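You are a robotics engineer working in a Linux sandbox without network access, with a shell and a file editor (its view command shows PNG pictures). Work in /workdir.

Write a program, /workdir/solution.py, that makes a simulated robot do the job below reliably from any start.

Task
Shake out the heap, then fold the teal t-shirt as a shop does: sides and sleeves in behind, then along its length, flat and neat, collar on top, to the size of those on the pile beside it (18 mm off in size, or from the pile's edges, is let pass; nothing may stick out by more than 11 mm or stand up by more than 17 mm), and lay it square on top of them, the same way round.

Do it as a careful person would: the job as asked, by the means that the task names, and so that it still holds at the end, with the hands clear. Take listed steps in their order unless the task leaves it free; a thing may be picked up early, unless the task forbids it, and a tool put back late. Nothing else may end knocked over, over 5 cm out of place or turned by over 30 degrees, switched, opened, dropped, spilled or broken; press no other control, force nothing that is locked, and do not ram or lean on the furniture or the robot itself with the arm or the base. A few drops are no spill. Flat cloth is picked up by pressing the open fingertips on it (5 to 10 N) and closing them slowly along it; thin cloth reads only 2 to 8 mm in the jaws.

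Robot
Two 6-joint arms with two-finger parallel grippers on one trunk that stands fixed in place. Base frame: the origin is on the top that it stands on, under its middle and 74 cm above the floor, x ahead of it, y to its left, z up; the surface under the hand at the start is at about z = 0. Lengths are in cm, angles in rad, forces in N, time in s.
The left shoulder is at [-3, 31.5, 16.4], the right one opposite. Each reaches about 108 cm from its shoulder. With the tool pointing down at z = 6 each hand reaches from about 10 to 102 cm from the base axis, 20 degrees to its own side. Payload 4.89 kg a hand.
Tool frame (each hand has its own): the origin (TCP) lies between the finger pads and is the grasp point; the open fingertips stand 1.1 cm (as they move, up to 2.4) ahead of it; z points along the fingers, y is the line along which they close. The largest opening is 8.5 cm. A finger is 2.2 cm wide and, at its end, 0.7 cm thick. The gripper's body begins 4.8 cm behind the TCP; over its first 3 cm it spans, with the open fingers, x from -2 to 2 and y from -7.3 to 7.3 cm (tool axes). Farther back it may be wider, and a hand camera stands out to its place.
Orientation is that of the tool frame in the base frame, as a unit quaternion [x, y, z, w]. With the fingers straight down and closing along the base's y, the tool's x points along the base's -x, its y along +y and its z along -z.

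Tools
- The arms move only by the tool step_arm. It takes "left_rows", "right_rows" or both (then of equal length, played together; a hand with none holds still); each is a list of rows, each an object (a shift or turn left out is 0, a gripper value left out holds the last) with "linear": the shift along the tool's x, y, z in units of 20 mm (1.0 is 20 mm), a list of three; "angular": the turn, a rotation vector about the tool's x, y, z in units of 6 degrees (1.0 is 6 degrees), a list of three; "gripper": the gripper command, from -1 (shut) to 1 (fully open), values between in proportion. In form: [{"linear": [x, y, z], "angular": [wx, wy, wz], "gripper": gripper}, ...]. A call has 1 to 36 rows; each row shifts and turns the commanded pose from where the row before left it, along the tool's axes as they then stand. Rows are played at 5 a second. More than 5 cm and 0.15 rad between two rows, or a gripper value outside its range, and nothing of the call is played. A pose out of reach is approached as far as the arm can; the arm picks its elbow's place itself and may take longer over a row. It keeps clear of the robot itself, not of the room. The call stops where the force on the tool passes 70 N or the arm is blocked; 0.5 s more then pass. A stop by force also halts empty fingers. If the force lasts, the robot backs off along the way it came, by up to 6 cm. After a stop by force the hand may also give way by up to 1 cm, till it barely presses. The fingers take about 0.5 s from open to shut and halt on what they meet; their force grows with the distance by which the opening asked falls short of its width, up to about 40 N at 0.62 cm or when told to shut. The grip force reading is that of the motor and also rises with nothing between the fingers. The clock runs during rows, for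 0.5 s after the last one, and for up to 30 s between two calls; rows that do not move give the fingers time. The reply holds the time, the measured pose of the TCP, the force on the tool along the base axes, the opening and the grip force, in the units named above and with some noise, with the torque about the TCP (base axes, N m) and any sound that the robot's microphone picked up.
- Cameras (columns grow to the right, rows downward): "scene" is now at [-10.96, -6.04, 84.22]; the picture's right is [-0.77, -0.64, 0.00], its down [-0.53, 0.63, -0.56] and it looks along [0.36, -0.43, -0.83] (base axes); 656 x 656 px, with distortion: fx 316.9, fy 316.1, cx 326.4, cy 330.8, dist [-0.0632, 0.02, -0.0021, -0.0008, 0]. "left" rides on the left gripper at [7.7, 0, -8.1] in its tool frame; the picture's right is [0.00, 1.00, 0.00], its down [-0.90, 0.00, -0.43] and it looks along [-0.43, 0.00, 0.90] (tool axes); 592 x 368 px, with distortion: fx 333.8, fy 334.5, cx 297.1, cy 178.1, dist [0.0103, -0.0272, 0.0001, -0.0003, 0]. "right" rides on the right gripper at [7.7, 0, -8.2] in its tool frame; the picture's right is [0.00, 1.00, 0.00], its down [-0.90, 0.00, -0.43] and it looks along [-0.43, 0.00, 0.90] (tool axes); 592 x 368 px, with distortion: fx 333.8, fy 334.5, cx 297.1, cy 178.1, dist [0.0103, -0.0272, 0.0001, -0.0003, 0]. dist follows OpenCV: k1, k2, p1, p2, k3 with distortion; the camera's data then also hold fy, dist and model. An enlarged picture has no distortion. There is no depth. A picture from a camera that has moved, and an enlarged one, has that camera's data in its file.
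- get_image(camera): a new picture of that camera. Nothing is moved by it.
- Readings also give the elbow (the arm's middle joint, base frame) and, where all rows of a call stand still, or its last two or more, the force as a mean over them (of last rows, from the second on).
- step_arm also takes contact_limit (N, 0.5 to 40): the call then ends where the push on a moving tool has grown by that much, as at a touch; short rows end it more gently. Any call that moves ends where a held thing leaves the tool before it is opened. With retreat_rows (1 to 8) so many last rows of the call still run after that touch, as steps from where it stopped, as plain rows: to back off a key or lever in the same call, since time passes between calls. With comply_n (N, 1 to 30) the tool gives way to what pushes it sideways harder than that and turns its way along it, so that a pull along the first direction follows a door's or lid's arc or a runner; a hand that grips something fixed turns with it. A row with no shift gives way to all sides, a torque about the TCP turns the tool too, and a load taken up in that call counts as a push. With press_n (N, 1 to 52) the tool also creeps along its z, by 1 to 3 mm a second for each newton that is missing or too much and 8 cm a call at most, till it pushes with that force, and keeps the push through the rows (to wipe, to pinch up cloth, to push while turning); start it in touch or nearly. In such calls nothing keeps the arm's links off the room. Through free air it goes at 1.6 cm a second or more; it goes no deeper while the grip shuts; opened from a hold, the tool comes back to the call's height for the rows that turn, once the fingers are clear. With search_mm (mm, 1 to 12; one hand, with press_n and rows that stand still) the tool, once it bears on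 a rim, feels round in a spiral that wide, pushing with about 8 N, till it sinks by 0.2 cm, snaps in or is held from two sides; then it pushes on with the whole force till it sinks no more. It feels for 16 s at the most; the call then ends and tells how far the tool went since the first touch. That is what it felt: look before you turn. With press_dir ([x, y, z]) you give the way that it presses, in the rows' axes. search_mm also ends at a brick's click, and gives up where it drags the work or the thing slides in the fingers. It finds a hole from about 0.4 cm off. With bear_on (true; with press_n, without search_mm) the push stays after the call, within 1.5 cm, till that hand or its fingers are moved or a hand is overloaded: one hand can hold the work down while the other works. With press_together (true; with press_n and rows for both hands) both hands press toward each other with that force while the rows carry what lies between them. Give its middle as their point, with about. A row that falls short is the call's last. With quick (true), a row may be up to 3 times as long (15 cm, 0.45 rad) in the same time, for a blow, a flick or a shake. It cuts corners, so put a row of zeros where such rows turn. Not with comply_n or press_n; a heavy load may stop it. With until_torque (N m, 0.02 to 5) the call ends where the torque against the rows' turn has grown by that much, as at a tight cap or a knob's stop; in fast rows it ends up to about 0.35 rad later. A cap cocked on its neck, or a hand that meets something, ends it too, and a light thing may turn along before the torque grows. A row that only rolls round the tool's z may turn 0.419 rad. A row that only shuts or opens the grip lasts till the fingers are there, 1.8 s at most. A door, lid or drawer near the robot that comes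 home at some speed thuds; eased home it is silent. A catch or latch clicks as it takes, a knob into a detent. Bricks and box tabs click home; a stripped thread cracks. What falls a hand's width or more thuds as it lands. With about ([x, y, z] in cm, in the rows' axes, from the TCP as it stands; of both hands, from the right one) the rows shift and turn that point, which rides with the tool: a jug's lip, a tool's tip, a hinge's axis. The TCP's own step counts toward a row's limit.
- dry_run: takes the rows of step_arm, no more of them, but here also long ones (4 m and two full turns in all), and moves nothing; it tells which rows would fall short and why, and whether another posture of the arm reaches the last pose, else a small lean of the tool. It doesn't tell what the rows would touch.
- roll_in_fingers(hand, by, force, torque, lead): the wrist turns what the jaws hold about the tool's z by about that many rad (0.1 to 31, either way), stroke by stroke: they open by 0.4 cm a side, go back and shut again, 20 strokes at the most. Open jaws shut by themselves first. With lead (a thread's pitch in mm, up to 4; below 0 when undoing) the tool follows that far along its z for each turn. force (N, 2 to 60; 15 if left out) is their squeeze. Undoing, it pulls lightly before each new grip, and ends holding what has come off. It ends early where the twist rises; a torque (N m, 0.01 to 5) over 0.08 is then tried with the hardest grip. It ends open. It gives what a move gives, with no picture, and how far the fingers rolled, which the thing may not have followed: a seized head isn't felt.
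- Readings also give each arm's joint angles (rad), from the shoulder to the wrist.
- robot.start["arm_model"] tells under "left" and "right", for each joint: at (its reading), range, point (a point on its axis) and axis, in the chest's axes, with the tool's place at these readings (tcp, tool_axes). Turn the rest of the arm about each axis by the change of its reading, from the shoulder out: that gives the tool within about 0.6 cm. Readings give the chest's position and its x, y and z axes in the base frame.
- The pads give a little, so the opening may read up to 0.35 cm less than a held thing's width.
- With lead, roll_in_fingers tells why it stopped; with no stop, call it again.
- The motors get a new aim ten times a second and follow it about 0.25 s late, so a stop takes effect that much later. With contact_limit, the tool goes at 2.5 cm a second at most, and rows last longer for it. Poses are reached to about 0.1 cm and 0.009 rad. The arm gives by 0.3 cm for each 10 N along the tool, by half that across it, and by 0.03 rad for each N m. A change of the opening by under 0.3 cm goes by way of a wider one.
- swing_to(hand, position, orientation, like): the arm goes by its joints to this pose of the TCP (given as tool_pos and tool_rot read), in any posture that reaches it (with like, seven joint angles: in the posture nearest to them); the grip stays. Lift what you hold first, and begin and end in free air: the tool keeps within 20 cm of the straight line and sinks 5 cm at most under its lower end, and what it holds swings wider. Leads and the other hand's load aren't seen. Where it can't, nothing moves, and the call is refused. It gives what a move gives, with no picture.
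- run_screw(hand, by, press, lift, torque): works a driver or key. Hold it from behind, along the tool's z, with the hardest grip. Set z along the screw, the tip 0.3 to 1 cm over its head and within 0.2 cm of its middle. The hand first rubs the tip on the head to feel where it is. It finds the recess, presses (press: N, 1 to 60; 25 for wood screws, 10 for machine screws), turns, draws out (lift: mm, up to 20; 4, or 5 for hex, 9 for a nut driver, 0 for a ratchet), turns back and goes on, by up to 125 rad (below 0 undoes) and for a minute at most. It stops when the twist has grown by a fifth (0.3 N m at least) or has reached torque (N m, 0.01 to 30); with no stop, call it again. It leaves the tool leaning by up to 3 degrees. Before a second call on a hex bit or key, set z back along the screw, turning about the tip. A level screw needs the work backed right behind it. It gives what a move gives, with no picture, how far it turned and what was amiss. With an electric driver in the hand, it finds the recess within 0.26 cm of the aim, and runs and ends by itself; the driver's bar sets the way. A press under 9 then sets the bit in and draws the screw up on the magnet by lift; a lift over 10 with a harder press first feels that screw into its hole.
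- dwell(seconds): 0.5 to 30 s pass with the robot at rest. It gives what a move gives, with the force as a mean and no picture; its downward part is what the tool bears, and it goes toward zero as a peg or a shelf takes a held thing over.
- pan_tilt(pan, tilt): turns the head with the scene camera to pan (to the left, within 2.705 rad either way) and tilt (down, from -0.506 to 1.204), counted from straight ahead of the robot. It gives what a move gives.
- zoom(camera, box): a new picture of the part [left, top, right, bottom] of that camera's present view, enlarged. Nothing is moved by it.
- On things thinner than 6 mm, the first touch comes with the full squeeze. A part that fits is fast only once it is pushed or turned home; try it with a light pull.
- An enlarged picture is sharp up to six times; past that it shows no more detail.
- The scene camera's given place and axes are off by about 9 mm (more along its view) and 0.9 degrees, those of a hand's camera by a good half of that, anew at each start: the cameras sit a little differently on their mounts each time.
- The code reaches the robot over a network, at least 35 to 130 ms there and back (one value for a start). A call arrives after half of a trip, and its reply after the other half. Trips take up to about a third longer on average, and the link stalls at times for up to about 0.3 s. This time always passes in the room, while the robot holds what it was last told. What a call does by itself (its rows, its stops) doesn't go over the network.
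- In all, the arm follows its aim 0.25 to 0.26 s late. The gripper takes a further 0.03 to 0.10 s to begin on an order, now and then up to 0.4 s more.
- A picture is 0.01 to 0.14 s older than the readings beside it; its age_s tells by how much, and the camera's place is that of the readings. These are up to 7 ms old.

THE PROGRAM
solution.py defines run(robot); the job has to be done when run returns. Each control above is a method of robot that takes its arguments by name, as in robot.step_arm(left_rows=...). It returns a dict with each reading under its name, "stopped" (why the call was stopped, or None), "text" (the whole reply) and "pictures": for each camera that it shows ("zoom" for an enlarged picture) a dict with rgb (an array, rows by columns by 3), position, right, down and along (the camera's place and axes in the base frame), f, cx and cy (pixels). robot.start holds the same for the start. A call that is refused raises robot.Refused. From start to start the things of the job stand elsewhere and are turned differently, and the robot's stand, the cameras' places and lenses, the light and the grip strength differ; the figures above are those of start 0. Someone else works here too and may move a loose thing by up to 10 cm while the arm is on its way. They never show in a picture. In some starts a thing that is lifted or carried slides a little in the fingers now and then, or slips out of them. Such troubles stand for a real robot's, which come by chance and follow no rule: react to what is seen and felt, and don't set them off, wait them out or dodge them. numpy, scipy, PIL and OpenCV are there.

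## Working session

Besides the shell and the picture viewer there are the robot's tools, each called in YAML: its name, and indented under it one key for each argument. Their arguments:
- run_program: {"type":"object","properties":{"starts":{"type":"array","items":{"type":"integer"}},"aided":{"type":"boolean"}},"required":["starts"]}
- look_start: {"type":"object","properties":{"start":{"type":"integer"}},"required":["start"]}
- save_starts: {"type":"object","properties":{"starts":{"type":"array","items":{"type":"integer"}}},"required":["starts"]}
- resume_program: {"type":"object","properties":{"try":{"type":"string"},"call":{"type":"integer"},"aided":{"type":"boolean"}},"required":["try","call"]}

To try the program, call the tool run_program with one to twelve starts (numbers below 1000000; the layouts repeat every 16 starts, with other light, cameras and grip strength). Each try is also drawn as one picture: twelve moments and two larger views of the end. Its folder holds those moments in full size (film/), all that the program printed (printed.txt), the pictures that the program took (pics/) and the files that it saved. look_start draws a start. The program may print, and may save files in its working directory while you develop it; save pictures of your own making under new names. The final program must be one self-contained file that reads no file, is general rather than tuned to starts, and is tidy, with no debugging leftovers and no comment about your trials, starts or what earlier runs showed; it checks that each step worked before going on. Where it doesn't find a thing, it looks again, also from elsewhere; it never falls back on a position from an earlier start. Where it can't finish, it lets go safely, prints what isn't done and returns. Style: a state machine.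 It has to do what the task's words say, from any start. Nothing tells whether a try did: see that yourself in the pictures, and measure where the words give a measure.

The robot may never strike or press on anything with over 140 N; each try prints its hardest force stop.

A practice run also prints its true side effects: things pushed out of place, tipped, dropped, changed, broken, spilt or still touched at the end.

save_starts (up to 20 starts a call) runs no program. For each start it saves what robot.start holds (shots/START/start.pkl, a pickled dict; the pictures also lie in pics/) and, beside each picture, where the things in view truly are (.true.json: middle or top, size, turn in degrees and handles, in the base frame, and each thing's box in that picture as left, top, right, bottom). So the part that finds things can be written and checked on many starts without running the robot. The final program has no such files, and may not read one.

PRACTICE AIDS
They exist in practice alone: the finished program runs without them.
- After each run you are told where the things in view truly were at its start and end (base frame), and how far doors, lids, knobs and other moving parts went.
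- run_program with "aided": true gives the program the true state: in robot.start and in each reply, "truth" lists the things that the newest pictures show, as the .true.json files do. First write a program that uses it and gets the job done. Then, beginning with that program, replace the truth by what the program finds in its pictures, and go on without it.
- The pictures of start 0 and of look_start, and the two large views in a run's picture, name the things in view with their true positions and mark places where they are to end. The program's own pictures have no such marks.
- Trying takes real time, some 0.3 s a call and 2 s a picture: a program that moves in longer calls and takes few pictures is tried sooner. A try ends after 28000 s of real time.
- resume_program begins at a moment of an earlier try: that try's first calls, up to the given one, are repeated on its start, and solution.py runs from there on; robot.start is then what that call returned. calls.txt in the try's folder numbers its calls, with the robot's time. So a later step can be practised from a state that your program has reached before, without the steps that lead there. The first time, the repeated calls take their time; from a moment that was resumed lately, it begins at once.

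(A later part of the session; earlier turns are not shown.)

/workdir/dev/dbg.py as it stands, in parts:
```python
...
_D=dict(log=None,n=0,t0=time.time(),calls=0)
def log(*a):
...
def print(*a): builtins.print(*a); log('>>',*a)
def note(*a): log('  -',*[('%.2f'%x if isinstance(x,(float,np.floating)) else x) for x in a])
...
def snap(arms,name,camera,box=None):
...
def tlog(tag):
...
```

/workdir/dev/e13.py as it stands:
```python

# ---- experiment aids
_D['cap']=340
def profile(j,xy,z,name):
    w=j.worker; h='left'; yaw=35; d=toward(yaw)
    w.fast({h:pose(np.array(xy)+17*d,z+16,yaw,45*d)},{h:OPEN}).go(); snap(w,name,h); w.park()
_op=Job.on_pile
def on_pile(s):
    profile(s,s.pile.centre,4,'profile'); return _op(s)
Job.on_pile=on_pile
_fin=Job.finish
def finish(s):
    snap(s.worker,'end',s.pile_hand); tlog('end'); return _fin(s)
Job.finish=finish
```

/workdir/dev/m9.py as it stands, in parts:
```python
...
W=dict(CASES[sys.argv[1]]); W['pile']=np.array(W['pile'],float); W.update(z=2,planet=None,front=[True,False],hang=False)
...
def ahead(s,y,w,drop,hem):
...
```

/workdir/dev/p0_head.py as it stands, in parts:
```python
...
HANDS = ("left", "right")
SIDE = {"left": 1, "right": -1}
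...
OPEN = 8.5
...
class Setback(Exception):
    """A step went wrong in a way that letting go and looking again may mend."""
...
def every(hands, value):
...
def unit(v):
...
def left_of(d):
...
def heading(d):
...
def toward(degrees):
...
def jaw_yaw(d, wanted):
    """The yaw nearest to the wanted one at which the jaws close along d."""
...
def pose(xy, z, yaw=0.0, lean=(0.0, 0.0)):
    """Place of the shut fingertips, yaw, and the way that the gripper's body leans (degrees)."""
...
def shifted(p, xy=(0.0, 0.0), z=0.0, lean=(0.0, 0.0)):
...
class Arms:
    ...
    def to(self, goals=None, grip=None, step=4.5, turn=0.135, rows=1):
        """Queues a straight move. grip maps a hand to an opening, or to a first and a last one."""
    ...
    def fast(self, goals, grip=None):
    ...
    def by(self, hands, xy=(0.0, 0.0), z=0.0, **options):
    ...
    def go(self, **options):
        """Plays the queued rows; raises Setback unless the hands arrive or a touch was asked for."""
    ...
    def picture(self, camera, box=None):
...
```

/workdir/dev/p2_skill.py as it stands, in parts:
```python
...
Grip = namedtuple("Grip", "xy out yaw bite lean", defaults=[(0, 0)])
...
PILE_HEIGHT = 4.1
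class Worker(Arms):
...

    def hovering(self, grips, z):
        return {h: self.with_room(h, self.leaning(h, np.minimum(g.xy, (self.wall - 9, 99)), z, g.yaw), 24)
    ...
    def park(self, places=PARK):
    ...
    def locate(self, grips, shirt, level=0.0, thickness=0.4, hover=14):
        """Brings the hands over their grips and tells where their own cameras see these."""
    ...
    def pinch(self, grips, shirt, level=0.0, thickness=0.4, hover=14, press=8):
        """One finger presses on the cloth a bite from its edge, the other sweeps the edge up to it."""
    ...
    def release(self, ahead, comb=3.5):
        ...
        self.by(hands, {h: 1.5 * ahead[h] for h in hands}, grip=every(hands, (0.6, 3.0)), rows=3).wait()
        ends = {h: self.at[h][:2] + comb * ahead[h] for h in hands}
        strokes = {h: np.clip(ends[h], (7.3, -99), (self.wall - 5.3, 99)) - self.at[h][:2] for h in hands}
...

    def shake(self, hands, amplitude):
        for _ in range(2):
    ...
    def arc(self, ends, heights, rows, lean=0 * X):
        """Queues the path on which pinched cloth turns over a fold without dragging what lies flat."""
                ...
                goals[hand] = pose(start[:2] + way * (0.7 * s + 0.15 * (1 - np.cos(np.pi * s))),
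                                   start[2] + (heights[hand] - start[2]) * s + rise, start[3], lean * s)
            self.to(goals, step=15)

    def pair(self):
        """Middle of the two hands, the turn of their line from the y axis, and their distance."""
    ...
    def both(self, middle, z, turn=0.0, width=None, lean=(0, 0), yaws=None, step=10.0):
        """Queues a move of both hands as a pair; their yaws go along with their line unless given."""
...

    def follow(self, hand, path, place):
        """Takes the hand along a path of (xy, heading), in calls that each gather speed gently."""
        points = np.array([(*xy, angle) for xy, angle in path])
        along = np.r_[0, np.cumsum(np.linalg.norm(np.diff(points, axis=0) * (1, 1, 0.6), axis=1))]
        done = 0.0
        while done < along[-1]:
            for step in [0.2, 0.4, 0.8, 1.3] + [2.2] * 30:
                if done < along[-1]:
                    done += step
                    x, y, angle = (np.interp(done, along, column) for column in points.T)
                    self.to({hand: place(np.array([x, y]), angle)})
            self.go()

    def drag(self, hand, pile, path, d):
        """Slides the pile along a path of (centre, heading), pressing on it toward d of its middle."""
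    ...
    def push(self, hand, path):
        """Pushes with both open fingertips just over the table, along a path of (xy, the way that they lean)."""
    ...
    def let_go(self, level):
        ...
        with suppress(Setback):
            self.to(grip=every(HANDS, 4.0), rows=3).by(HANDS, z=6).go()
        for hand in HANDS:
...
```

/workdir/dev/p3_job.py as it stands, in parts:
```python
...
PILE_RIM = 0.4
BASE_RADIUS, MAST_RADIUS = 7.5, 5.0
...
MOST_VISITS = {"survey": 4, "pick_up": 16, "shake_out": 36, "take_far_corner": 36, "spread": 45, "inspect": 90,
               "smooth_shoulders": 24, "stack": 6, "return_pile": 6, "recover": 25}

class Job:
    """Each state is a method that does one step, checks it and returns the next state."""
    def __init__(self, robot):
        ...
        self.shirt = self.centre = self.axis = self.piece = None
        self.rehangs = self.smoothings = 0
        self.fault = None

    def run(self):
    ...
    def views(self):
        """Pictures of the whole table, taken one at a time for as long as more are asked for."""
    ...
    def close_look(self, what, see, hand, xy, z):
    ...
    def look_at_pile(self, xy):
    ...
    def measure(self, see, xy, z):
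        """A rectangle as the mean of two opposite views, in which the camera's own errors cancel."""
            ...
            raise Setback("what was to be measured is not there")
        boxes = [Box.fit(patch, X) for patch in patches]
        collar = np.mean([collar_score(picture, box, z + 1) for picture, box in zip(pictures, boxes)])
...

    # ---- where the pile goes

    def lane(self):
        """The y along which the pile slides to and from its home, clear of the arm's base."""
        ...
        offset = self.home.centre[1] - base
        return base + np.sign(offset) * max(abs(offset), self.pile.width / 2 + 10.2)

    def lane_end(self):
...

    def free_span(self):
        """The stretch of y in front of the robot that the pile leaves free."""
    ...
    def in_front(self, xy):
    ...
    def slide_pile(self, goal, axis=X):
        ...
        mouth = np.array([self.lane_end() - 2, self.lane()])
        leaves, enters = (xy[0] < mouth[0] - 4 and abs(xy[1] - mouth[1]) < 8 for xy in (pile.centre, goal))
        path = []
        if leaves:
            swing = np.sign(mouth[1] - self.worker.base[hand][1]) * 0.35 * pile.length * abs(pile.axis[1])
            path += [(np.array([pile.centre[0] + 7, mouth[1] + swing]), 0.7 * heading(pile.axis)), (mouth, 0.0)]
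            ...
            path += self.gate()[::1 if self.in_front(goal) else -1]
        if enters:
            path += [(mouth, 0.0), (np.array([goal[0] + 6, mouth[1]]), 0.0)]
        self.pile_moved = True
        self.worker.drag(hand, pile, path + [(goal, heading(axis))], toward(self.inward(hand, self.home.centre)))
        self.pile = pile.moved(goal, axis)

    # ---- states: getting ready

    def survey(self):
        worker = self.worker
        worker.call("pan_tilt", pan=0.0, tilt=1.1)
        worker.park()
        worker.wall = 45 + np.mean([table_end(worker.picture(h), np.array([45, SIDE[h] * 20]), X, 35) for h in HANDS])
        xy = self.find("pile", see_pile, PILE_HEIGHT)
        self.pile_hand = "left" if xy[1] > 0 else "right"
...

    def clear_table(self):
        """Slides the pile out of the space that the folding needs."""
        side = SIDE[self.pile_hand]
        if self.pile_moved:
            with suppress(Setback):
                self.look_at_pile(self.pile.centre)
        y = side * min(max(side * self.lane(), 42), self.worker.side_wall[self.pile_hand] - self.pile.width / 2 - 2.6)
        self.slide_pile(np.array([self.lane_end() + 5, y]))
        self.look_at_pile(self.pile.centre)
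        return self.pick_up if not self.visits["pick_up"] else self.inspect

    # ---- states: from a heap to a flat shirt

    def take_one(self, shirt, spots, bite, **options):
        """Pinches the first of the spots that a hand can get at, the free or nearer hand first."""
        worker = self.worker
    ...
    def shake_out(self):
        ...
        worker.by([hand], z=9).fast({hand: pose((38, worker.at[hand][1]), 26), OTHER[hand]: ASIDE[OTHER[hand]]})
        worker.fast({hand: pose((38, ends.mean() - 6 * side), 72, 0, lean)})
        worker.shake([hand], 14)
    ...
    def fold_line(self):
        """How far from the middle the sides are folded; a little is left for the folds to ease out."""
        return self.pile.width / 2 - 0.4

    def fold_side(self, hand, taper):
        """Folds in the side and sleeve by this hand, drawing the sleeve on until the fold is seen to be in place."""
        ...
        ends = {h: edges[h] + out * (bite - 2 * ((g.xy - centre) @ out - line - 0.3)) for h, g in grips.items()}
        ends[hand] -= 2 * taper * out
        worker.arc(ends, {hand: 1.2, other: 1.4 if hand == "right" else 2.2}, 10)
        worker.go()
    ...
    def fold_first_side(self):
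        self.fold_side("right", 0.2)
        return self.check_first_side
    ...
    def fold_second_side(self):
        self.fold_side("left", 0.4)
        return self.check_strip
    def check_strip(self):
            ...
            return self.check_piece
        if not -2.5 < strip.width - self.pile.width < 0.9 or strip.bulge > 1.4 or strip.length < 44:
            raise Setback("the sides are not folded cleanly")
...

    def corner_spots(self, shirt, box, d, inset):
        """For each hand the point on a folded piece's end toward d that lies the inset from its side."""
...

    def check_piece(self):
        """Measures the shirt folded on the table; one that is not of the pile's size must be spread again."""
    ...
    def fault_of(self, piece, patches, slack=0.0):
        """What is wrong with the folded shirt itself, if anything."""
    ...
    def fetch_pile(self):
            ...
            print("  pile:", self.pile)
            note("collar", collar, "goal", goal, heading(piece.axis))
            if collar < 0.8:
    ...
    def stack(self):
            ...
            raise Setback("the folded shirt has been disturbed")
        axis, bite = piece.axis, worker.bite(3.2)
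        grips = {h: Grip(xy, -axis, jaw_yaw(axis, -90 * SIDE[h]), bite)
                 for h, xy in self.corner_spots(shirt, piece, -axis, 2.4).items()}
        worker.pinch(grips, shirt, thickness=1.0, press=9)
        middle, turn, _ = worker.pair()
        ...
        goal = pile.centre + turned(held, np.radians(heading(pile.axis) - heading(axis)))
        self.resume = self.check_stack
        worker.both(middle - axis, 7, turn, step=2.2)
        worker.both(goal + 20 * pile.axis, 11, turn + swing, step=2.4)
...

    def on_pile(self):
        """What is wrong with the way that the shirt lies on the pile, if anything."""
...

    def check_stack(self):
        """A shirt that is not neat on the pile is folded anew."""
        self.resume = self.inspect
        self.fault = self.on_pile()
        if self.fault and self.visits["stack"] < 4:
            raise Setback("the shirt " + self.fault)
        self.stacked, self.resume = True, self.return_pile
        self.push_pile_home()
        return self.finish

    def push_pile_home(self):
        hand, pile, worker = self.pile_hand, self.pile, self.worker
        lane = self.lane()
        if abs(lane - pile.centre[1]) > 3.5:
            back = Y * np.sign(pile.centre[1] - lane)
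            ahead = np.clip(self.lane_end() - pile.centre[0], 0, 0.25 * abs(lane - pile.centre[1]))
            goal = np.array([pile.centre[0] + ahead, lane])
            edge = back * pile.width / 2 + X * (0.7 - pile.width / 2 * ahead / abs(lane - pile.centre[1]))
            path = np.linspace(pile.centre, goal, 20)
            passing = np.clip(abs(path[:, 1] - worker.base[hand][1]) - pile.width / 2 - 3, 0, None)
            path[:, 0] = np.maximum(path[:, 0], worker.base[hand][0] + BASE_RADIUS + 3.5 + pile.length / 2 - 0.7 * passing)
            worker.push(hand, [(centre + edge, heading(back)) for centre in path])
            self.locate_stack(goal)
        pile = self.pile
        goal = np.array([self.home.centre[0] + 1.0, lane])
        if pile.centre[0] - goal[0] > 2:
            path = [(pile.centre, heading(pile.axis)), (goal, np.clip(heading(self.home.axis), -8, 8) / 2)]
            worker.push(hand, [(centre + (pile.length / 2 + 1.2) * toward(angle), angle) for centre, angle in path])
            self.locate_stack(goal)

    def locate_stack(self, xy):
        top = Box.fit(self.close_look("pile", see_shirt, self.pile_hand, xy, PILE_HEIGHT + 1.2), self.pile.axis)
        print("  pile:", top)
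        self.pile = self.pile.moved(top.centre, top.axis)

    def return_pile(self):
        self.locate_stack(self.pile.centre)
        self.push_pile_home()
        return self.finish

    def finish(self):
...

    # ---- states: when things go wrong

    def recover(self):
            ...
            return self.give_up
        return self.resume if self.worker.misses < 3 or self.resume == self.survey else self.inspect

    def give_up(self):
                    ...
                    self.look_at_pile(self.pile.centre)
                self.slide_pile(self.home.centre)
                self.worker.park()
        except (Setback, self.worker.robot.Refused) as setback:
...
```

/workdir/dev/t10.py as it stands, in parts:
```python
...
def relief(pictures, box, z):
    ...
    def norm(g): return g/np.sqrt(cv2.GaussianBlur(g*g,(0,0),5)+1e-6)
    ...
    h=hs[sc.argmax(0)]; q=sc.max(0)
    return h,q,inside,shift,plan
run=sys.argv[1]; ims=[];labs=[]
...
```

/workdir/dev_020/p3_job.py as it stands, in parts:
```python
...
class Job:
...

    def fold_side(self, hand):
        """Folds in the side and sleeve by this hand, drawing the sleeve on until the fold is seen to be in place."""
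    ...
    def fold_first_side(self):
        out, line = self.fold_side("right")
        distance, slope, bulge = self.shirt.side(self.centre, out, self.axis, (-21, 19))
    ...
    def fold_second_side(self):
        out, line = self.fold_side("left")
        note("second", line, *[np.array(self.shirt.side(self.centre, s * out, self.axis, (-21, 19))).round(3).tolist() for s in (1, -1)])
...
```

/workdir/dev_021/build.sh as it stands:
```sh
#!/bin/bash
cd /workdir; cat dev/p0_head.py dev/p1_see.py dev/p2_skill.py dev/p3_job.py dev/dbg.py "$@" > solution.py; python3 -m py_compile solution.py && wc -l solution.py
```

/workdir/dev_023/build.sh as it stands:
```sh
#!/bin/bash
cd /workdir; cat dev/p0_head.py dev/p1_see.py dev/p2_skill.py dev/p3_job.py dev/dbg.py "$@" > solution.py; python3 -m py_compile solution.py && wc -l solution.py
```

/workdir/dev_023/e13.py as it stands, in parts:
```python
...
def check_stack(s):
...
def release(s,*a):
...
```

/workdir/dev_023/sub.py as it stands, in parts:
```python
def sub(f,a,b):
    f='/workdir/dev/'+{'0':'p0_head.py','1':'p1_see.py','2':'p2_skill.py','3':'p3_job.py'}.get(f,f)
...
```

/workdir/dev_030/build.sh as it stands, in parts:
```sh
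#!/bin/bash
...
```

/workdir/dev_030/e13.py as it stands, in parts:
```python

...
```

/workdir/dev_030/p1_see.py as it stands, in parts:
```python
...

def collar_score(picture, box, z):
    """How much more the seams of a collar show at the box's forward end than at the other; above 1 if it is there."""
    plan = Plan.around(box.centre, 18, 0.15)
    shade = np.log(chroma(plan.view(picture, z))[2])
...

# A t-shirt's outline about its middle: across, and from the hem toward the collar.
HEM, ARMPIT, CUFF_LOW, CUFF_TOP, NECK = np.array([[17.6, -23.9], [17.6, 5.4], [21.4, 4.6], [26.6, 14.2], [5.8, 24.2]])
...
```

```bash
cd /workdir && python3 - <<'E'
import pickle,glob,numpy as np
for s,n in ((76,'032'),(81,'023'),(83,'036'),(77,'039'),(78,'027'),(82,'021')):
    p=pickle.load(open(glob.glob('/workdir/runs/031_start%d/%s_*.pkl'%(s,n))[0],'rb'))
    print(s,round(p['f'],1))
    for t in p['truth']:
        if 'teal' in t['name']:
            c=np.array(t['corners']); print('   ',t['name'],np.round(np.linalg.norm(c-np.roll(c,1,0),axis=1),1),{k:v for k,v in t.items() if k not in('name','box','corners')})
    p=pickle.load(open(sorted(glob.glob('/workdir/runs/031_start%d/*above*.pkl'%s))[0],'rb'))
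    print('   ',[{k:v for k,v in t.items() if k!='box'} for t in p['truth'] if 'teal' not in t['name']])
E
```

```text
76 475.0
    teal t-shirt [33.4 40.  48.8 39.4] {'centre': [37.0, 1.0, 0.4], 'top_z': 2.7}
    [{'name': 'folded orange t-shirt', 'centre': [11.4, -75.8, 3.1], 'size': [21.5, 24.4, 2.1], 'yaw': -94.0, 'tilt': 0, 'foot_top_z': [2.1, 4.1]}, {'name': 'folded grey t-shirt', 'centre': [12.3, -77.0, 1.0], 'size': [21.5, 24.4, 2.1], 'yaw': -96.0, 'tilt': 0, 'foot_top_z': [-0.2, 2.2]}]
81 432.1
    teal t-shirt [33.3 37.6 51.7 39. ] {'centre': [37.3, 1.5, 0.4], 'top_z': 2.3}
    [{'name': 'folded orange t-shirt', 'centre': [19.2, -62.9, 3.1], 'size': [21.5, 24.4, 2.1], 'yaw': -81.0, 'tilt': 0, 'foot_top_z': [2.1, 4.1]}, {'name': 'folded grey t-shirt', 'centre': [20.6, -62.9, 1.0], 'size': [21.5, 24.4, 2.1], 'yaw': -84.0, 'tilt': 0, 'foot_top_z': [-0.2, 2.2]}]
83 453.5
    teal t-shirt [41.6 39.9 40.9 34.1] {'centre': [38.0, 2.4, 0.4], 'top_z': 2.6}
    [{'name': 'folded orange t-shirt', 'centre': [23.4, -63.7, 3.1], 'size': [21.5, 24.4, 2.1], 'yaw': -96.0, 'tilt': 0, 'foot_top_z': [2.1, 4.1]}, {'name': 'folded grey t-shirt', 'centre': [24.3, -65.1, 1.0], 'size': [21.5, 24.4, 2.1], 'yaw': -98.0, 'tilt': 0, 'foot_top_z': [-0.2, 2.2]}]
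77 512.8
    teal t-shirt [41.7 39.3 41.6 34.3] {'centre': [36.1, 1.0, 0.4], 'top_z': 2.2}
    [{'name': 'folded orange t-shirt', 'centre': [17.6, -60.3, 3.1], 'size': [21.5, 24.4, 2.1], 'yaw': -82.0, 'tilt': 0, 'foot_top_z': [2.1, 4.1]}, {'name': 'folded grey t-shirt', 'centre': [19.0, -60.4, 1.0], 'size': [21.5, 24.4, 2.1], 'yaw': -85.0, 'tilt': 0, 'foot_top_z': [-0.2, 2.2]}]
78 507.5
    teal t-shirt [34.6 40.8 41.9 41.8] {'centre': [36.9, 0.8, 0.4], 'top_z': 2.4}
    [{'name': 'folded orange t-shirt', 'centre': [16.3, -71.4, 3.1], 'size': [21.5, 24.4, 2.1], 'yaw': -78.0, 'tilt': 0, 'foot_top_z': [2.1, 4.1]}, {'name': 'folded grey t-shirt', 'centre': [17.7, -71.3, 1.0], 'size': [21.5, 24.4, 2.1], 'yaw': -80.0, 'tilt': 0, 'foot_top_z': [-0.2, 2.2]}]
82 433.6
    teal t-shirt [32.6 40.9 35.2 41.2] {'centre': [37.0, 1.1, 0.5], 'top_z': 2.9}
    [{'name': 'folded orange t-shirt', 'centre': [17.8, -66.0, 3.1], 'size': [21.5, 24.4, 2.1], 'yaw': -76.0, 'tilt': 0, 'foot_top_z': [2.1, 4.1]}, {'name': 'folded grey t-shirt', 'centre': [19.2, -65.8, 1.0], 'size': [21.5, 24.4, 2.1], 'yaw': -79.0, 'tilt': 0, 'foot_top_z': [-0.2, 2.2]}]
```

```bash
cd /workdir && cp -r dev dev_031 && python3 - <<'E'
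import sys; sys.path.insert(0,'dev')
from sub import *
# ---- vision: humps
sub('1','''# A t-shirt's outline about its middle''','''def highest_hump(pictures, box, z):
    """Where a folded piece stands up most over its general level and by how much, by the parallax of two views."""
    def blurred(image, sigma):
        return cv2.GaussianBlur(image, (0, 0), sigma)

    def grain(picture):
        shade = np.log(plan.view(picture, z).sum(-1, np.float32) + 6)
        fine = blurred(shade, 0.8) - blurred(shade, 4)
        return fine / np.sqrt(blurred(fine ** 2, 5) + 1e-6)

    def mismatch(shift):
        moved = cv2.warpAffine(second, np.c_[np.eye(2), -shift], second.shape[::-1], flags=cv2.INTER_CUBIC)
        return blurred((first - moved) ** 2, 5)

    plan = Plan.around(box.centre, 16, 0.12)
    inside = np.maximum(box.beyond(plan.xy), box.beyond(plan.xy + 3 * box.axis)) < -1.2
    first, second = map(grain, pictures)
    offset = np.array(cv2.phaseCorrelate(first * inside, second * inside)[0])
    here, there = (np.asarray(picture["position"]) for picture in pictures)
    parallax = (here - there)[1::-1] / (here[2] - z) / plan.cell
    steps = np.arange(-2.5, 3.5, 0.1)
    mismatches = np.array([mismatch(offset + step * parallax) for step in steps])
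    heights = steps[mismatches.argmin(0)]
    sure = inside & (mismatches.min(0) < 0.6 * np.median(mismatches, 0))
    rise = ndimage.grey_opening(np.where(sure, heights - np.median(heights[inside]), 0), 11)
    return plan.xy[rise > rise.max() - 0.05][0], rise.max()


# A t-shirt's outline about its middle''')
sub('1','''    return plan.xy[rise > rise.max() - 0.05][0], rise.max()''','''    return plan.xy[np.unravel_index(blurred(rise, 8).argmax(), rise.shape)], rise.max()''')
s=open('dev/t10.py').read()
s=s[:s.index("        h,q,inside")]+'''        t0=time.time(); xy,rise=highest_hump(P,box,z); t=[t for t in P[1]['truth'] if 'teal' in t['name']][0]
        top=t['top_z']-4.1*(key=='pile')
        print(st,key,'top %.1f rise %.1f level %.1f'%(top,rise,top-rise),np.round(xy-box.centre,1),'%.1fs'%(time.time()-t0))
'''
open('dev/t11.py','w').write(s)
E
dev/build.sh; python3 dev/t11.py 031 76 79 82 83 81 80 77 78 84 171
```

```text
1595 solution.py
76 table top 5.8 rise 2.8 level 3.0 [-9.2 -7.8] 0.4s
76 pile top 4.7 rise 2.2 level 2.5 [-9.6 -7.8] 0.4s
79 table top 4.9 rise 2.3 level 2.6 [-4.1  6. ] 0.4s
79 pile top 3.9 rise 1.5 level 2.4 [-5.4  3.8] 0.5s
82 table top 4.4 rise 1.6 level 2.8 [2.6 3.6] 0.5s
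82 pile top 4.0 rise 1.3 level 2.7 [1.2 4.2] 0.5s
83 table top 5.0 rise 2.1 level 2.9 [-6.9  6.2] 0.5s
83 pile top 3.6 rise 1.1 level 2.5 [-5.9  3.3] 0.5s
81 table top 4.7 rise 1.7 level 3.0 [-7.  -8.7] 0.5s
81 pile top 3.5 rise 1.0 level 2.5 [-4.4 -6. ] 0.5s
80 table top 3.8 rise 1.0 level 2.8 [-8.3 -7.2] 0.5s
80 pile top 3.4 rise 0.7 level 2.7 [-6.  -5.9] 0.5s
77 table top 3.9 rise 1.1 level 2.8 [-7.7 -6.6] 0.5s
77 pile top 3.3 rise 1.0 level 2.3 [-5.9 -6. ] 0.5s
78 table top 3.4 rise 0.9 level 2.5 [-9.4 -7.6] 0.5s
78 pile top 2.9 rise 0.7 level 2.2 [-3.9  4.8] 0.5s
84 table top 3.9 rise 0.9 level 3.0 [ 0.4 -5.6] 0.5s
84 pile top 3.2 rise 0.7 level 2.5 [-0.3 -6.9] 0.5s
171 table top 4.0 rise 1.0 level 3.0 [-1.   6.2] 0.5s
171 pile top 3.7 rise 1.2 level 2.5 [-1.6  6.8] 0.5s
```

```bash
cd /workdir && python3 - <<'E'
import sys; sys.path.insert(0,'dev')
from sub import *
# ---- skills
between('2','''        ends = {h: self.at[h][:2] + comb * ahead[h] for h in hands}''','''    def shake(''','''        room = {h: self.wall - 3.5 - self.at[h][0] if ahead[h][0] > 0 else self.at[h][0] - 7.3 for h in hands}
        strokes = {h: d * np.clip(room[h] / max(abs(d[0]), 0.01), 0, comb) for h, d in ahead.items()}
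        self.by(hands, strokes, rows=2).by(hands, z=8).go()

    def pat(self, hand, xy, level):
        """Presses cloth down with the fingertips, in a row of four spots."""
        above = pose(xy, level + 5.5, -90 * SIDE[hand], self.off_mast(hand, xy))
        self.fast({hand: shifted(above, z=10)}, {hand: 4.5})
        for offset in (-1.3, 1.3):
            self.to({hand: shifted(above, offset * X)}).go()
            self.by([hand], z=-6, step=1).go(contact_limit=7)
            self.by([hand], z=5)
        self.park()

''')
sub('2','''    def hovering(self''','''    def off_mast(self, hand, xy):
        """The lean that keeps a gripper whose jaws close along x off the mast."""
        return SIDE[hand] * Y * np.clip(8 * (14.5 - np.linalg.norm(xy + X)), 0, 24)

    def hovering(self''')
sub('2','''start[2] + (heights[hand] - start[2]) * s + rise, start[3], lean * s)''','''start[2] + (heights[hand] - start[2]) * s + rise, start[3],
                                   start[4:] * (1 - s) ** 2 + lean * s)''')
between('2','''    def follow(''','''    def drag(''','''    def follow(self, hand, path, place):
        """Takes the hand along a path of (xy, heading), in one call that gathers speed gently."""
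        points = np.array([(*xy, angle) for xy, angle in path])
        along = np.r_[0, np.cumsum(np.linalg.norm(np.diff(points, axis=0) * (1, 1, 0.6), axis=1))]
        stations = np.cumsum([0.2, 0.4, 0.8, 1.3] + [max(2.2, along[-1] / 30)] * 30)
        for done in [*stations[stations < along[-1]], along[-1]]:
            x, y, angle = (np.interp(done, along, column) for column in points.T)
            self.to({hand: place(np.array([x, y]), angle)})
        self.go()

''')
sub('2','''            self.to(grip=every(HANDS, 4.0), rows=3).by(HANDS, z=6).go()''','''            self.to(grip={h: 4.0 for h in HANDS if self.reading[h + "_opening"] < 4}, rows=3).by(HANDS, z=6).go()''')
# ---- job
sub('3','''        self.rehangs = self.smoothings = 0
        self.fault = None
''','''        self.rehangs = self.smoothings = self.pats = 0
        self.fault = self.hump = None
        self.retried = []
''')
between('3','''        boxes = [Box.fit(patch, X) for patch in patches]''','''    # ---- where''','''        return Box.mean([Box.fit(patch, X) for patch in patches]), pictures, patches

''')
sub('3','self.pile.width / 2 + 10.2)','self.pile.width / 2 + 10.7)')
sub('3','''    def free_span(self):''','''    def in_lane(self, xy):
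        return xy[0] < self.lane_end() - 6 and abs(xy[1] - self.lane()) < 8

    def free_span(self):''')
between('3','''        leaves, enters = (xy[0]''','''            swing = np.sign''','''        path = []
        if self.in_lane(pile.centre):
''')
sub('3','        if enters:\n','        if self.in_lane(goal):\n')
sub('3','''        self.pile = pile.moved(goal, axis)

''','''        self.pile = pile.moved(goal, axis)

    def set_pile_aside(self):
        """Slides the pile to where it is clear both of the arm's base and of the space that the folding needs."""
        side = SIDE[self.pile_hand]
        room = self.worker.side_wall[self.pile_hand] - self.pile.width / 2 - 2.6
        self.slide_pile(np.array([self.lane_end() + 5, side * min(np.clip(side * self.lane(), 42, 48), room)]))
        self.look_at_pile(self.pile.centre)

''')
between('3','''    def clear_table(self):''','''    # ---- states: from a heap''','''    def clear_table(self):
        if self.pile_moved:
            with suppress(Setback):
                self.look_at_pile(self.pile.centre)
        self.set_pile_aside()
        return self.pick_up if not self.visits["pick_up"] else self.inspect

''')
sub('3','''        worker = self.worker
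        for xy, out in spots:
            for hand in sorted(set(HANDS) - worker.holding, key''','''        worker = self.worker
        busy = {self.pile_hand} if self.in_front(self.pile.centre) else worker.holding
        for xy, out in spots:
            for hand in sorted(set(HANDS) - busy, key''')
sub('3','pose((38, ends.mean() - 6 * side), 72, 0, lean)','pose((38, -6 * side), 72, 0, lean)')
sub('3','self.pile.width / 2 - 0.4','self.pile.width / 2 - 0.8')
sub('3','def fold_side(self, hand, taper):','def fold_side(self, hand):')
sub('3','        ends[hand] -= 2 * taper * out\n','')
sub('3','self.fold_side("right", 0.2)','self.fold_side("right")')
sub('3','self.fold_side("left", 0.4)','self.fold_side("left")')
sub('3','if not -2.5 < strip.width - self.pile.width < 0.9 or','if not -3.2 < strip.width - self.pile.width < 0.5 or')
between('3','''    def corner_spots(''','''    def check_piece''','''    def corner_grips(self, shirt, box, d, inset, bite):
        """For each hand a grip on a folded piece's end toward d, the inset from its side."""
        grips = {}
        for hand in HANDS:
            out = left_of(d) * np.sign(left_of(d)[1]) * SIDE[hand]
            side = (shirt.reach(box.centre, out, d * (box.length / 2 - 5.5)) - box.centre) @ out
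            xy = shirt.reach(box.centre, d, out * (side - inset))
            grips[hand] = Grip(xy, d, jaw_yaw(d, -90 * SIDE[hand]), bite, self.worker.off_mast(hand, xy))
        return grips

    def fold_length(self):
        """Folds the shoulders over onto the hem, which turns the collar up."""
        worker, shirt = self.worker, self.shirt
        strip = Box.fit(shirt, self.axis)
        axis, bite = strip.axis, worker.bite(4.2)
        hem, shoulders = (self.corner_grips(shirt, strip, s * axis, 1.9, bite) for s in (-1, 1))
        ends = worker.locate(hem, shirt, thickness=0.6)
        worker.pinch(shoulders, shirt, thickness=0.6, press=9)
        start, end = worker.pair()[0], (ends["left"] + ends["right"]) / 2 + (bite - 0.7) * axis
        way = unit(end - start)
        mirrored = {h: worker.at[h][:2] + way * ((start + end - 2 * worker.at[h][:2]) @ way) for h in HANDS}
        worker.arc(mirrored, every(HANDS, 1.9), 12, -16 * X)
        worker.release(every(HANDS, -axis), 3.5)
        worker.park()
        return self.check_piece

''')
between('3','''        self.look_at_pile(self.pile.centre)
        for _ in range(3):''','''            note("collar"''','''        self.look_at_pile(self.pile.centre)
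        if self.in_lane(self.pile.centre):
            self.set_pile_aside()
        for _ in range(3):
            self.slide_pile(goal, piece.axis)
            top, pictures, patches = self.measure(see_pile, goal, PILE_HEIGHT - 1)
            self.pile = top.grown(PILE_RIM)
            print("  pile:", self.pile)
            collar = np.mean([collar_score(*view, PILE_HEIGHT) for view in zip(pictures, patches)])
''')
sub('1','''def collar_score(picture, box, z):
    """How much more the seams of a collar show at the box's forward end than at the other; above 1 if it is there."""
''','''def collar_score(picture, patch, z):
    """How much more the seams of a collar show at a piece's forward end than at the other; above 1 if it is there."""
    box = Box.fit(patch, X)
''')
between('3','''        axis, bite = piece.axis, worker.bite(3.2)''','''        worker.pinch(grips, shirt, thickness=1.0''','''        axis, bite = piece.axis, worker.bite(2.9)
        grips = self.corner_grips(shirt, piece, -axis, 2.4, bite)
''')
sub('3','''        self.resume = self.check_stack
        worker.both(middle - axis''','''        self.resume, self.pats = self.check_stack, 0
        worker.both(middle - axis''')
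between('3','''    def on_pile(self):''','''    # ---- states: when things''','''    def check_stack(self):
        """Measures the shirt on the pile. A hump is patted down; a shirt that is not neat is folded anew."""
        pile, self.resume = self.pile, self.inspect
        top, pictures, patches = self.measure(see_shirt, pile.centre, PILE_HEIGHT + 1.0)
        edges = np.mean([pile.beyond(patch.outline).max() for patch in patches])
        edges = max(edges, abs(pile.beyond(top.corners())).max())
        self.hump, rise = highest_hump(pictures, top, PILE_HEIGHT + 2.4)
        print("  on the pile: %s; %.1f from the edges, stands up by %.1f" % (top, edges, rise))
        self.fault = self.fault_of(top, patches) or ("does not lie square on the pile" if edges > 1.8 else None)
        if not self.fault and rise > 0.9 and self.pats < 2:
            return self.pat_down
        self.fault = self.fault or ("does not lie flat" if rise > 1.6 else None)
        if self.fault and self.visits["stack"] < 4:
            raise Setback("the shirt " + self.fault)
        self.stacked, self.resume = True, self.find_stack
        return self.return_pile

    def pat_down(self):
        self.resume, self.pats = self.check_stack, self.pats + 1
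        self.worker.park()
        self.worker.pat("left" if self.hump[1] > self.pile.centre[1] else "right", self.hump, PILE_HEIGHT)
        return self.check_stack

    # ---- states: the pile goes home

    def return_pile(self):
        """Chooses the next push: sideways to the pile's lane, then along the lane."""
        x, y = self.pile.centre
        if abs(y - self.lane()) > 3.5 and x > self.worker.base[self.pile_hand][0] + self.pile.length / 3:
            return self.push_aside
        return self.push_along if x > self.home.centre[0] + 2 else self.finish

    def push_pile(self, path, face, reach):
        """Pushes the pile along a path of (centre, heading), at the edge that lies that far off at the face's angle."""
        path = [(self.pile.centre, heading(self.pile.axis)), *path]
        self.worker.push(self.pile_hand, [(centre + reach * toward(angle + face) + 0.6 * toward(angle), angle + face)
                                          for centre, angle in path])
        self.pile = self.pile.moved(path[-1][0], toward(path[-1][1]))
        return self.find_stack

    def push_aside(self):
        """Where the pile has to get round the arm's base, it is turned so as to be pushed square on."""
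        (x, y), lane, base = self.pile.centre, self.lane(), self.worker.base[self.pile_hand]
        way, path = np.sign(lane - y), []
        if way * y + 10 < way * base[1] < way * lane:
            passing = np.array([max(x, base[0] + BASE_RADIUS + 6 + self.pile.length / 2), base[1]])
            slant = heading(passing - (x, y)) - 90 * way
            path, x = [((passing + 2 * self.pile.centre) / 3, slant), (passing, slant)], passing[0]
        return self.push_pile([*path, (np.array([x + 2, lane]), 0.0)], -90 * way, self.pile.width / 2)

    def push_along(self):
        goal = np.array([self.home.centre[0], self.lane()])
        halfway = np.array([(goal[0] + self.pile.centre[0]) / 2, goal[1]])
        turn = np.clip(heading(self.home.axis), -8, 8) / 2
        return self.push_pile([(halfway, 0.0), (goal, turn)], 0, self.pile.length / 2 + 0.6)

    def find_stack(self):
        patch = self.close_look("pile", see_shirt, self.pile_hand, self.pile.centre, PILE_HEIGHT + 1.2)
        top = Box.fit(patch, self.pile.axis)
        print("  pile:", top)
        self.pile = self.pile.moved(top.centre, top.axis)
        return self.return_pile

    def finish(self):
        self.worker.by([self.pile_hand], 10 * X, 6).go()
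        if np.linalg.norm(self.pile.centre - self.home.centre) > 4.5 or self.pile.axis @ self.home.axis < 0.9:
            print("Not done: the pile is not back in its place.")
        elif self.fault:
            print("Not done: the shirt %s." % self.fault)
        else:
            print("Done: the folded shirt lies square on the pile.")

''')
sub('3','''        return self.resume if self.worker.misses < 3 or self.resume == self.survey else self.inspect
''','''        self.retried.append(self.resume)
        if self.retried[-3:] == [self.resume] * 3 and self.resume not in (self.survey, self.find_stack):
            self.retried.clear()
            return self.inspect
        return self.resume
''')
sub('3','''                self.slide_pile(self.home.centre)
''','''                if self.in_front(self.pile.centre):
                    self.set_pile_aside()
                self.slide_pile(self.home.centre)
''')
sub('3','''"smooth_shoulders": 24, "stack": 6, "return_pile": 6, "recover": 25}''','''"smooth_shoulders": 24, "stack": 6, "check_stack": 20, "push_aside": 3, "push_along": 3, "recover": 25}''')
open('dev/e13.py','w').write('''
# ---- experiment aids
_D['cap']=340
def profile(j,xy,z,name):
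    w=j.worker; h='left'; yaw=35; d=toward(yaw)
    w.fast({h:pose(np.array(xy)+17*d,z+16,yaw,45*d)},{h:OPEN}).go(); snap(w,name,h); w.park()
_rp=Job.return_pile
def return_pile(s):
    if s.visits['return_pile']==1: w=s.worker; w.park(); profile(s,s.pile.centre,4,'profile')
    return _rp(s)
Job.return_pile=return_pile
_fin=Job.finish
def finish(s):
    snap(s.worker,'end',s.pile_hand); tlog('end'); return _fin(s)
Job.finish=finish
''')
E
dev/build.sh dev/e13.py; cat dev/m9.py | head -70
```

```text
1652 solution.py
import os,sys; os.makedirs('/tmp/mk'+sys.argv[1],exist_ok=True); os.chdir('/tmp/mk'+sys.argv[1]); os.system('rm -f *.jpg *.pkl')
exec(open('/workdir/dev/mock.py').read()); exec(open('/workdir/solution.py').read())
exec(open('/workdir/dev/arm.py').read(),G:={})
CASES={'a':dict(heap=(37,-28),pile=(17.6,-60.3,8),wall=72,side=-80),'b':dict(heap=(26,0),pile=(-1.7,-21.5,5),wall=62,side=-51.3),'c':dict(heap=(27,-42),pile=(11,-76,-17),wall=66,side=-95),'d':dict(heap=(29,-26),pile=(23,-64,-6),wall=66,side=-83)}
W=dict(CASES[sys.argv[1]]); W['pile']=np.array(W['pile'],float); W.update(z=2,planet=None,front=[True,False],hang=False)
t=np.linspace(0,2*np.pi,30,endpoint=False); blob=np.c_[10*np.cos(t),10*np.sin(t)]; blob[22]*=1.4; W['shirt']=[blob+W['heap']]
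def rect(c,a,w,l): return np.array([c+turned(np.array([i*l/2,j*w/2]),np.radians(a)) for i,j in((1,1),(1,-1),(-1,-1),(-1,1))])
def lie(q):
    P=np.vstack([np.linspace(a,b,20,endpoint=False) for a,b in zip(PATTERN,np.roll(PATTERN,-1,0))]); w,d=laid(np.array(q,float),P); n=turned(X,q[3])
    raw=turned(P,q[2])+q[:2]; return [raw-np.minimum(d,0)[:,None]*n, w-np.maximum(d,0)[:,None]*n]
ref=pickle.load(open('/workdir/runs/017_start13/001_flat_s.pkl','rb')); st=dict(pickle.load(open('/workdir/shots/0/start.pkl','rb')),text='',stopped=None)
full=pickle.load(open('/workdir/runs/007_start13/01_start.pkl','rb'))
def pics(cam,box):
    if cam=='scene': p={k:v for k,v in (ref if box else full).items() if k not in('truth','read')}; p['dist']=None; H,Wd=p['rgb'].shape[:2]
    else:
        x,R=M.P[cam]; p=dict(position=x+R@[7.7,0,-8.15],right=R@[0,1,0],down=R@[-.903,0,-.43],along=R@[-.43,0,.903],f=334.,cx=297.,cy=178.); H,Wd=368,592
    u,v=np.meshgrid(np.arange(Wd),np.arange(H)); d=((u-p['cx'])/p['f'])[...,None]*p['right']+((v-p['cy'])/p.get('fy',p['f']))[...,None]*p['down']+p['along']
    P=p['position']+d*(-p['position'][2]/np.minimum(d[...,2],-1e-3))[...,None]
    im=np.empty((H,Wd,3),np.uint8); im[:]=(170,150,116); im[(P[...,0]<W['wall'])&(P[...,1]>W['side'])&(P[...,1]<75)]=(190,150,98)
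    def fill(poly,z,c):
        if len(poly)<9: poly=np.vstack([np.linspace(a,b,20,endpoint=False) for a,b in zip(poly,np.roll(poly,-1,0))])
        Q=np.c_[poly,np.full(len(poly),z)]-p['position']; zz=np.maximum(Q@p['along'],2)
        uv=np.c_[p['f']*(Q@p['right'])/zz+p['cx'],p.get('fy',p['f'])*(Q@p['down'])/zz+p['cy']]
        uv=uv[Q@p['along']>2]
        if len(uv)>2: cv2.fillPoly(im,[np.round(uv*16).astype(np.int32)],c,shift=4)
    c,a=W['pile'][:2],W['pile'][2]; fill(rect(c,a,21,23.7),3.1,(185,108,50)); fill(rect(c+7*toward(a),a,8,0.6),4.1,(150,88,40))
    for poly in W['shirt']: fill(poly,W['z'],(66,110,98))
    if W['planet'] is not None and not(box and box[1]==20): fill(blob*.25+W['planet'],W['z'],(200,165,60))
    if box and box[1]==20 and W['hang']: fill(blob*.25+W['shirt'][0].mean(0),W['z'],(200,165,60))
    return dict(p,rgb=im)
M=Mock(st,pics); _out=M.out; Q={'left':G['L'].at.copy(),'right':G['Rr'].at.copy()}; done=[0]
def out():
    worst={}
    for T in M.trace[done[0]:]:
        pts={}
        for A in(G['L'],G['Rr']):
            x,R=T[A.h]; q,e=A.ik(x,R,Q[A.h],25); Q[A.h]=q; _,_,P,Ax=A.fk(q); g=3.9+3.4*M.o[A.h+'_opening']/8.5 if 0 else 6.4+.9*M.o[A.h+'_opening']/8.5
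            n=Ax[1]*np.sign(Ax[1]@(P[5]-P[0])); hv=lambda p:p-n*(n@(p-P[0]))
            balls=[(hv(P[2])+13.8*n,6.5),(hv(P[2]),7),(hv(P[3]),5),(P[5],5),(x-18*R[:,2],4.5),(x+R@[7.7,0,-8.2],2),(x+R@[0,g-1,-7],1),(x+R@[0,1-g,-7],1)]
            bad={'ik':0.3-e,'wall':min(W['wall']+2-b[0]-r for b,r in balls)-.5,'side':min(b[1]-r-W['side']+2 for b,r in balls)-1.5,'q6':(3.0-abs(q[5]))*57,'cam':x[2]+(R@[7.7,0,-8.2])[2]-6.5,'rad':np.linalg.norm(P[5][:2]-P[0][:2])-22.5}
            for k,v in bad.items():
                if v<0 and v<worst.get((A.h,k),(0,))[0]: worst[A.h,k]=(round(v,1),x.round(0))
            seg=lambda a,b,r,nm:[(a+(b-a)*t,r,nm) for t in np.linspace(0,1,7)]
            sh=np.r_[P[0][:2],16.3]; pts[A.h]=seg(sh,sh+14*n,6.3,'hous')+seg(sh+13.8*n,hv(P[2])+13.8*n,5.5,'upper')+seg(hv(P[2]),hv(P[3]),4.5,'fore')+seg(P[5],x-9*R[:,2],4.3,'wrist')+seg(x-9*R[:,2],x,2,'fing')+[(balls[5][0],2.3,'cam'),(*balls[6],'kn'),(*balls[7],'kn')]
            mast=seg(np.array([-1,0,0.]),np.array([-6,0,60.]),4,'mast')+seg(np.array([-1,0,12.]),np.array([4,0,12.]),3,'plate')
            v=min((np.linalg.norm(a-b)-r-s_-.5,m,k) for a,r,m in pts[A.h][21:] for b,s_,k in mast+pts[A.h][:14])
            if v[0]<0 and v[0]<worst.get((A.h,'self'),(0,))[0]: worst[A.h,'self']=(round(v[0],1),v[1:],x.round(0))
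        Lp,Rp=(np.array([np.r_[a,r] for a,r,_ in pts[h]]) for h in HANDS); D=np.linalg.norm(Lp[:,None,:3]-Rp[:,:3],axis=-1)-Lp[:,3:]-Rp[:,3]-1; i,j=np.unravel_index(D.argmin(),D.shape)
        if D.min()<worst.get(('both','gap'),(0,))[0]: worst['both','gap']=(round(D.min(),1),pts['left'][i][2],pts['right'][j][2],T['left'][0].round(0),T['right'][0].round(0))
    for k,v in worst.items(): log('XX',_D.get('state'),*k,*v)
    done[0]=len(M.trace)
    for h in Q: M.o[h+'_joint angles']=list(np.insert(Q[h],2,0))
    return _out()
M.out=out; _step=M.step_arm
def step(contact_limit=None,**k):
    if contact_limit:
        n=len(k.get('left_rows') or k['right_rows']); keep=3 if 'left_rows' not in k else int(n*.55)
        k={a:v[:keep] for a,v in k.items()}
    return _step(**k)
M.step_arm=step
def after(cls,name,f):
    g=getattr(cls,name)
    def h(s,*a,**k):
        _D['state']=name; r=g(s,*a,**k); f(s,*a); return r
    h.__name__=name; setattr(cls,name,h)
def line(s):
    sd=SIDE[s.holder]; y=s.worker.at[s.holder][1]; W.update(z=.5,shirt=[np.array([[36,y],[44,y-sd*28],[37,y-sd*44],[28,y-sd*30]])])
after(Job,'shake_out',line)
def ahead(s,y,w,drop,hem):
    far=s.worker.wall
```

```bash
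cd /workdir && sed -n 70,200p dev/m9.py
```

```text
    far=s.worker.wall
    if hem: W.update(planet=None,shirt=lie([min(60,far-8)+3.7-23.9,0,np.pi/2,0,-200]))
    elif s.hangs[-1]=='corners': dx=min(53,far-11)-53; W['shirt']=lie([49.1+dx,y,.95,-3.12,-53.24-dx])
    else: dx=min(53,far-11)-54; W['shirt']=lie([41.9+dx,y,4.66,3.08,-54.27-dx]); W['hang']=True
after(Job,'lay_ahead',ahead)
def across(s,drop): x=min(36,s.worker.wall-26.5); W.update(shirt=lie([x,6.5,0,0,-200]),planet=np.array([x,13.5]),hang=False)
after(Job,'lay_across',across)
after(Job,'slide_pile',lambda s,g,a=X:W.update(pile=np.array([*g,heading(a)])))
_rel=Worker.release
def rel(s,*a):
    _rel(s,*a); J=_D['job']; nm=[f for f in(sys._getframe(1).f_code.co_name,)][0]
    if nm=='fold_side':
        P=np.vstack([np.linspace(a,b,20,endpoint=False) for a,b in zip(PATTERN,np.roll(PATTERN,-1,0))]); W.setdefault('c',J.centre.copy()); P=turned(P,np.pi/2)+W['c']
        P[:,1]=np.maximum(P[:,1],-11)
        if W.get('one'): P[:,1]=np.minimum(P[:,1],10.6)
        W.update(shirt=[P],one=True,z=.8)
    if nm=='fold_length': P=W['shirt'][0].copy(); e=P[:,0].max()+1.4; W.update(shirt=[rect(np.array([e-12.2,W['c'][1]]),0,21,24.4)],z=1.0,planet=np.array([e-17,W['c'][1]]))
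    if nm.startswith('stack'): W.update(shirt=[rect(W['pile'][:2],0,21.2,24.3)],z=5.3,planet=W['pile'][:2]-[5,0])
Worker.release=rel
def pushed(s,hand,path):
    log('XX push',[(p[0].round(1).tolist(),round(float(p[1]))) for p in path[::3]]); W['pile'][:2]+=path[-1][0]-path[0][0]; W.update(shirt=[rect(W['pile'][:2],0,21.2,24.3)],planet=W['pile'][:2]-[5,0])
after(Worker,'push',pushed)
after(Worker,'drag',lambda s,h,p,path,d:log('XX drag',[(*q[0].round(1).tolist(),round(float(q[1]))) for q in path]))
for n in('survey','pick_up','take_far_corner','spread','inspect','fold_first_side','fold_second_side','fold_length','check_piece','fetch_pile','stack','check_stack','clear_table','change_hands'): after(Job,n,lambda *a:0)
builtins.print,_p=(lambda *a,**k:_p(*a,**k) if k else None),builtins.print
MOST_VISITS.update(recover=1,spread=5)
try: run(M)
finally: _p(''.join(l for l in open('log.txt') if l.startswith(('>>','XX','  - flat','  - spread'))))
```

```bash
cd /workdir && python3 - <<'E'
import sys; sys.path.insert(0,'dev')
from sub import *
sub('m9.py',"for p in path[::3]]); W['pile'][:2]+=path[-1][0]-path[0][0];","for p in path]); W['pile'][:2]+=path[-1][0]-path[0][0];")
sub('m9.py',"MOST_VISITS.update(","_hh=highest_hump; HH=[1.5,.5]\ndef highest_hump(p,b,z): _hh(p,b,z); return b.centre+(-9,-7.5),HH.pop(0)\nMOST_VISITS.update(")
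E
for c in a b c d; do (python3 dev/m9.py $c 2>&1 | grep 'XX\|setback\|one\|Error\|line ' | cut -c1-220 > /tmp/m$c.txt) & done; wait; for c in a b c d; do echo == $c; cat /tmp/m$c.txt; done
```

```text
== a
XX drag [(24.6, -64.8, 6), (36.0, -63.6, 0), (43.0, -48.0, 0)]
XX drag [(35.8, -25.4, 0), (25.8, -23.9, 0), (25.0, 0.0, 0)]
XX push [([25.5, 10.9], 90), ([26.1, -3.2], 99), ([30.6, -31.2], 99), ([34.4, -52.7], 90)]
XX push [([47.3, -63.5], 0), ([39.2, -63.6], 0), ([31.1, -62.6], 4)]
>> Done: the folded shirt lies square on the pile.
== b
XX survey right side -8.6 [ 44. -49.  39.]
XX drag [(5.3, -19.6, 3), (33.0, -20.4, 0), (40.0, -37.7, 0)]
XX lay_ahead left rad -0.2 [16. 28. 42.]
XX lay_ahead left rad -0.0 [16. 27. 40.]
XX spread right side -0.1 [ 20. -10.  19.]
XX drag [(31.1, -24.1, 0), (21.1, -22.6, 0), (19.1, 0.1, 0)]
XX push [([19.7, 11.0], 90), ([21.7, -9.4], 90)]
XX push [([34.6, -20.3], 0), ([23.2, -20.4], 0), ([11.8, -19.8], 2)]
>> Done: the folded shirt lies square on the pile.
== c
XX drag [(18.0, -78.5, -12), (36.0, -76.0, 0), (43.0, -48.0, 0)]
XX drag [(34.2, -24.9, 0), (24.2, -23.4, 0), (22.8, -0.0, 0)]
XX push [([23.4, 10.8], 90), ([24.1, -3.3], 102), ([30.1, -31.2], 102), ([34.4, -65.1], 90)]
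XX push [([47.3, -76.0], 0), ([35.9, -76.0], 0), ([24.4, -76.9], -4)]
>> Done: the folded shirt lies square on the pile.
== d
XX drag [(30.0, -64.9, -4), (36.0, -64.0, 0), (43.0, -48.0, 0)]
XX drag [(34.2, -24.9, 0), (24.2, -23.4, 0), (22.8, -0.0, 0)]
XX push [([23.4, 10.8], 90), ([24.1, -3.3], 102), ([30.1, -31.2], 102), ([34.4, -53.1], 90)]
XX push [([47.3, -64.1], 0), ([41.9, -64.0], 0), ([36.5, -64.7], -3)]
>> Done: the folded shirt lies square on the pile.
```

```bash
cd /workdir && sed -i "s/_D\['cap'\]=340/_D['cap']=380/" dev/e13.py && dev/build.sh dev/e13.py
```

```text
1652 solution.py
```

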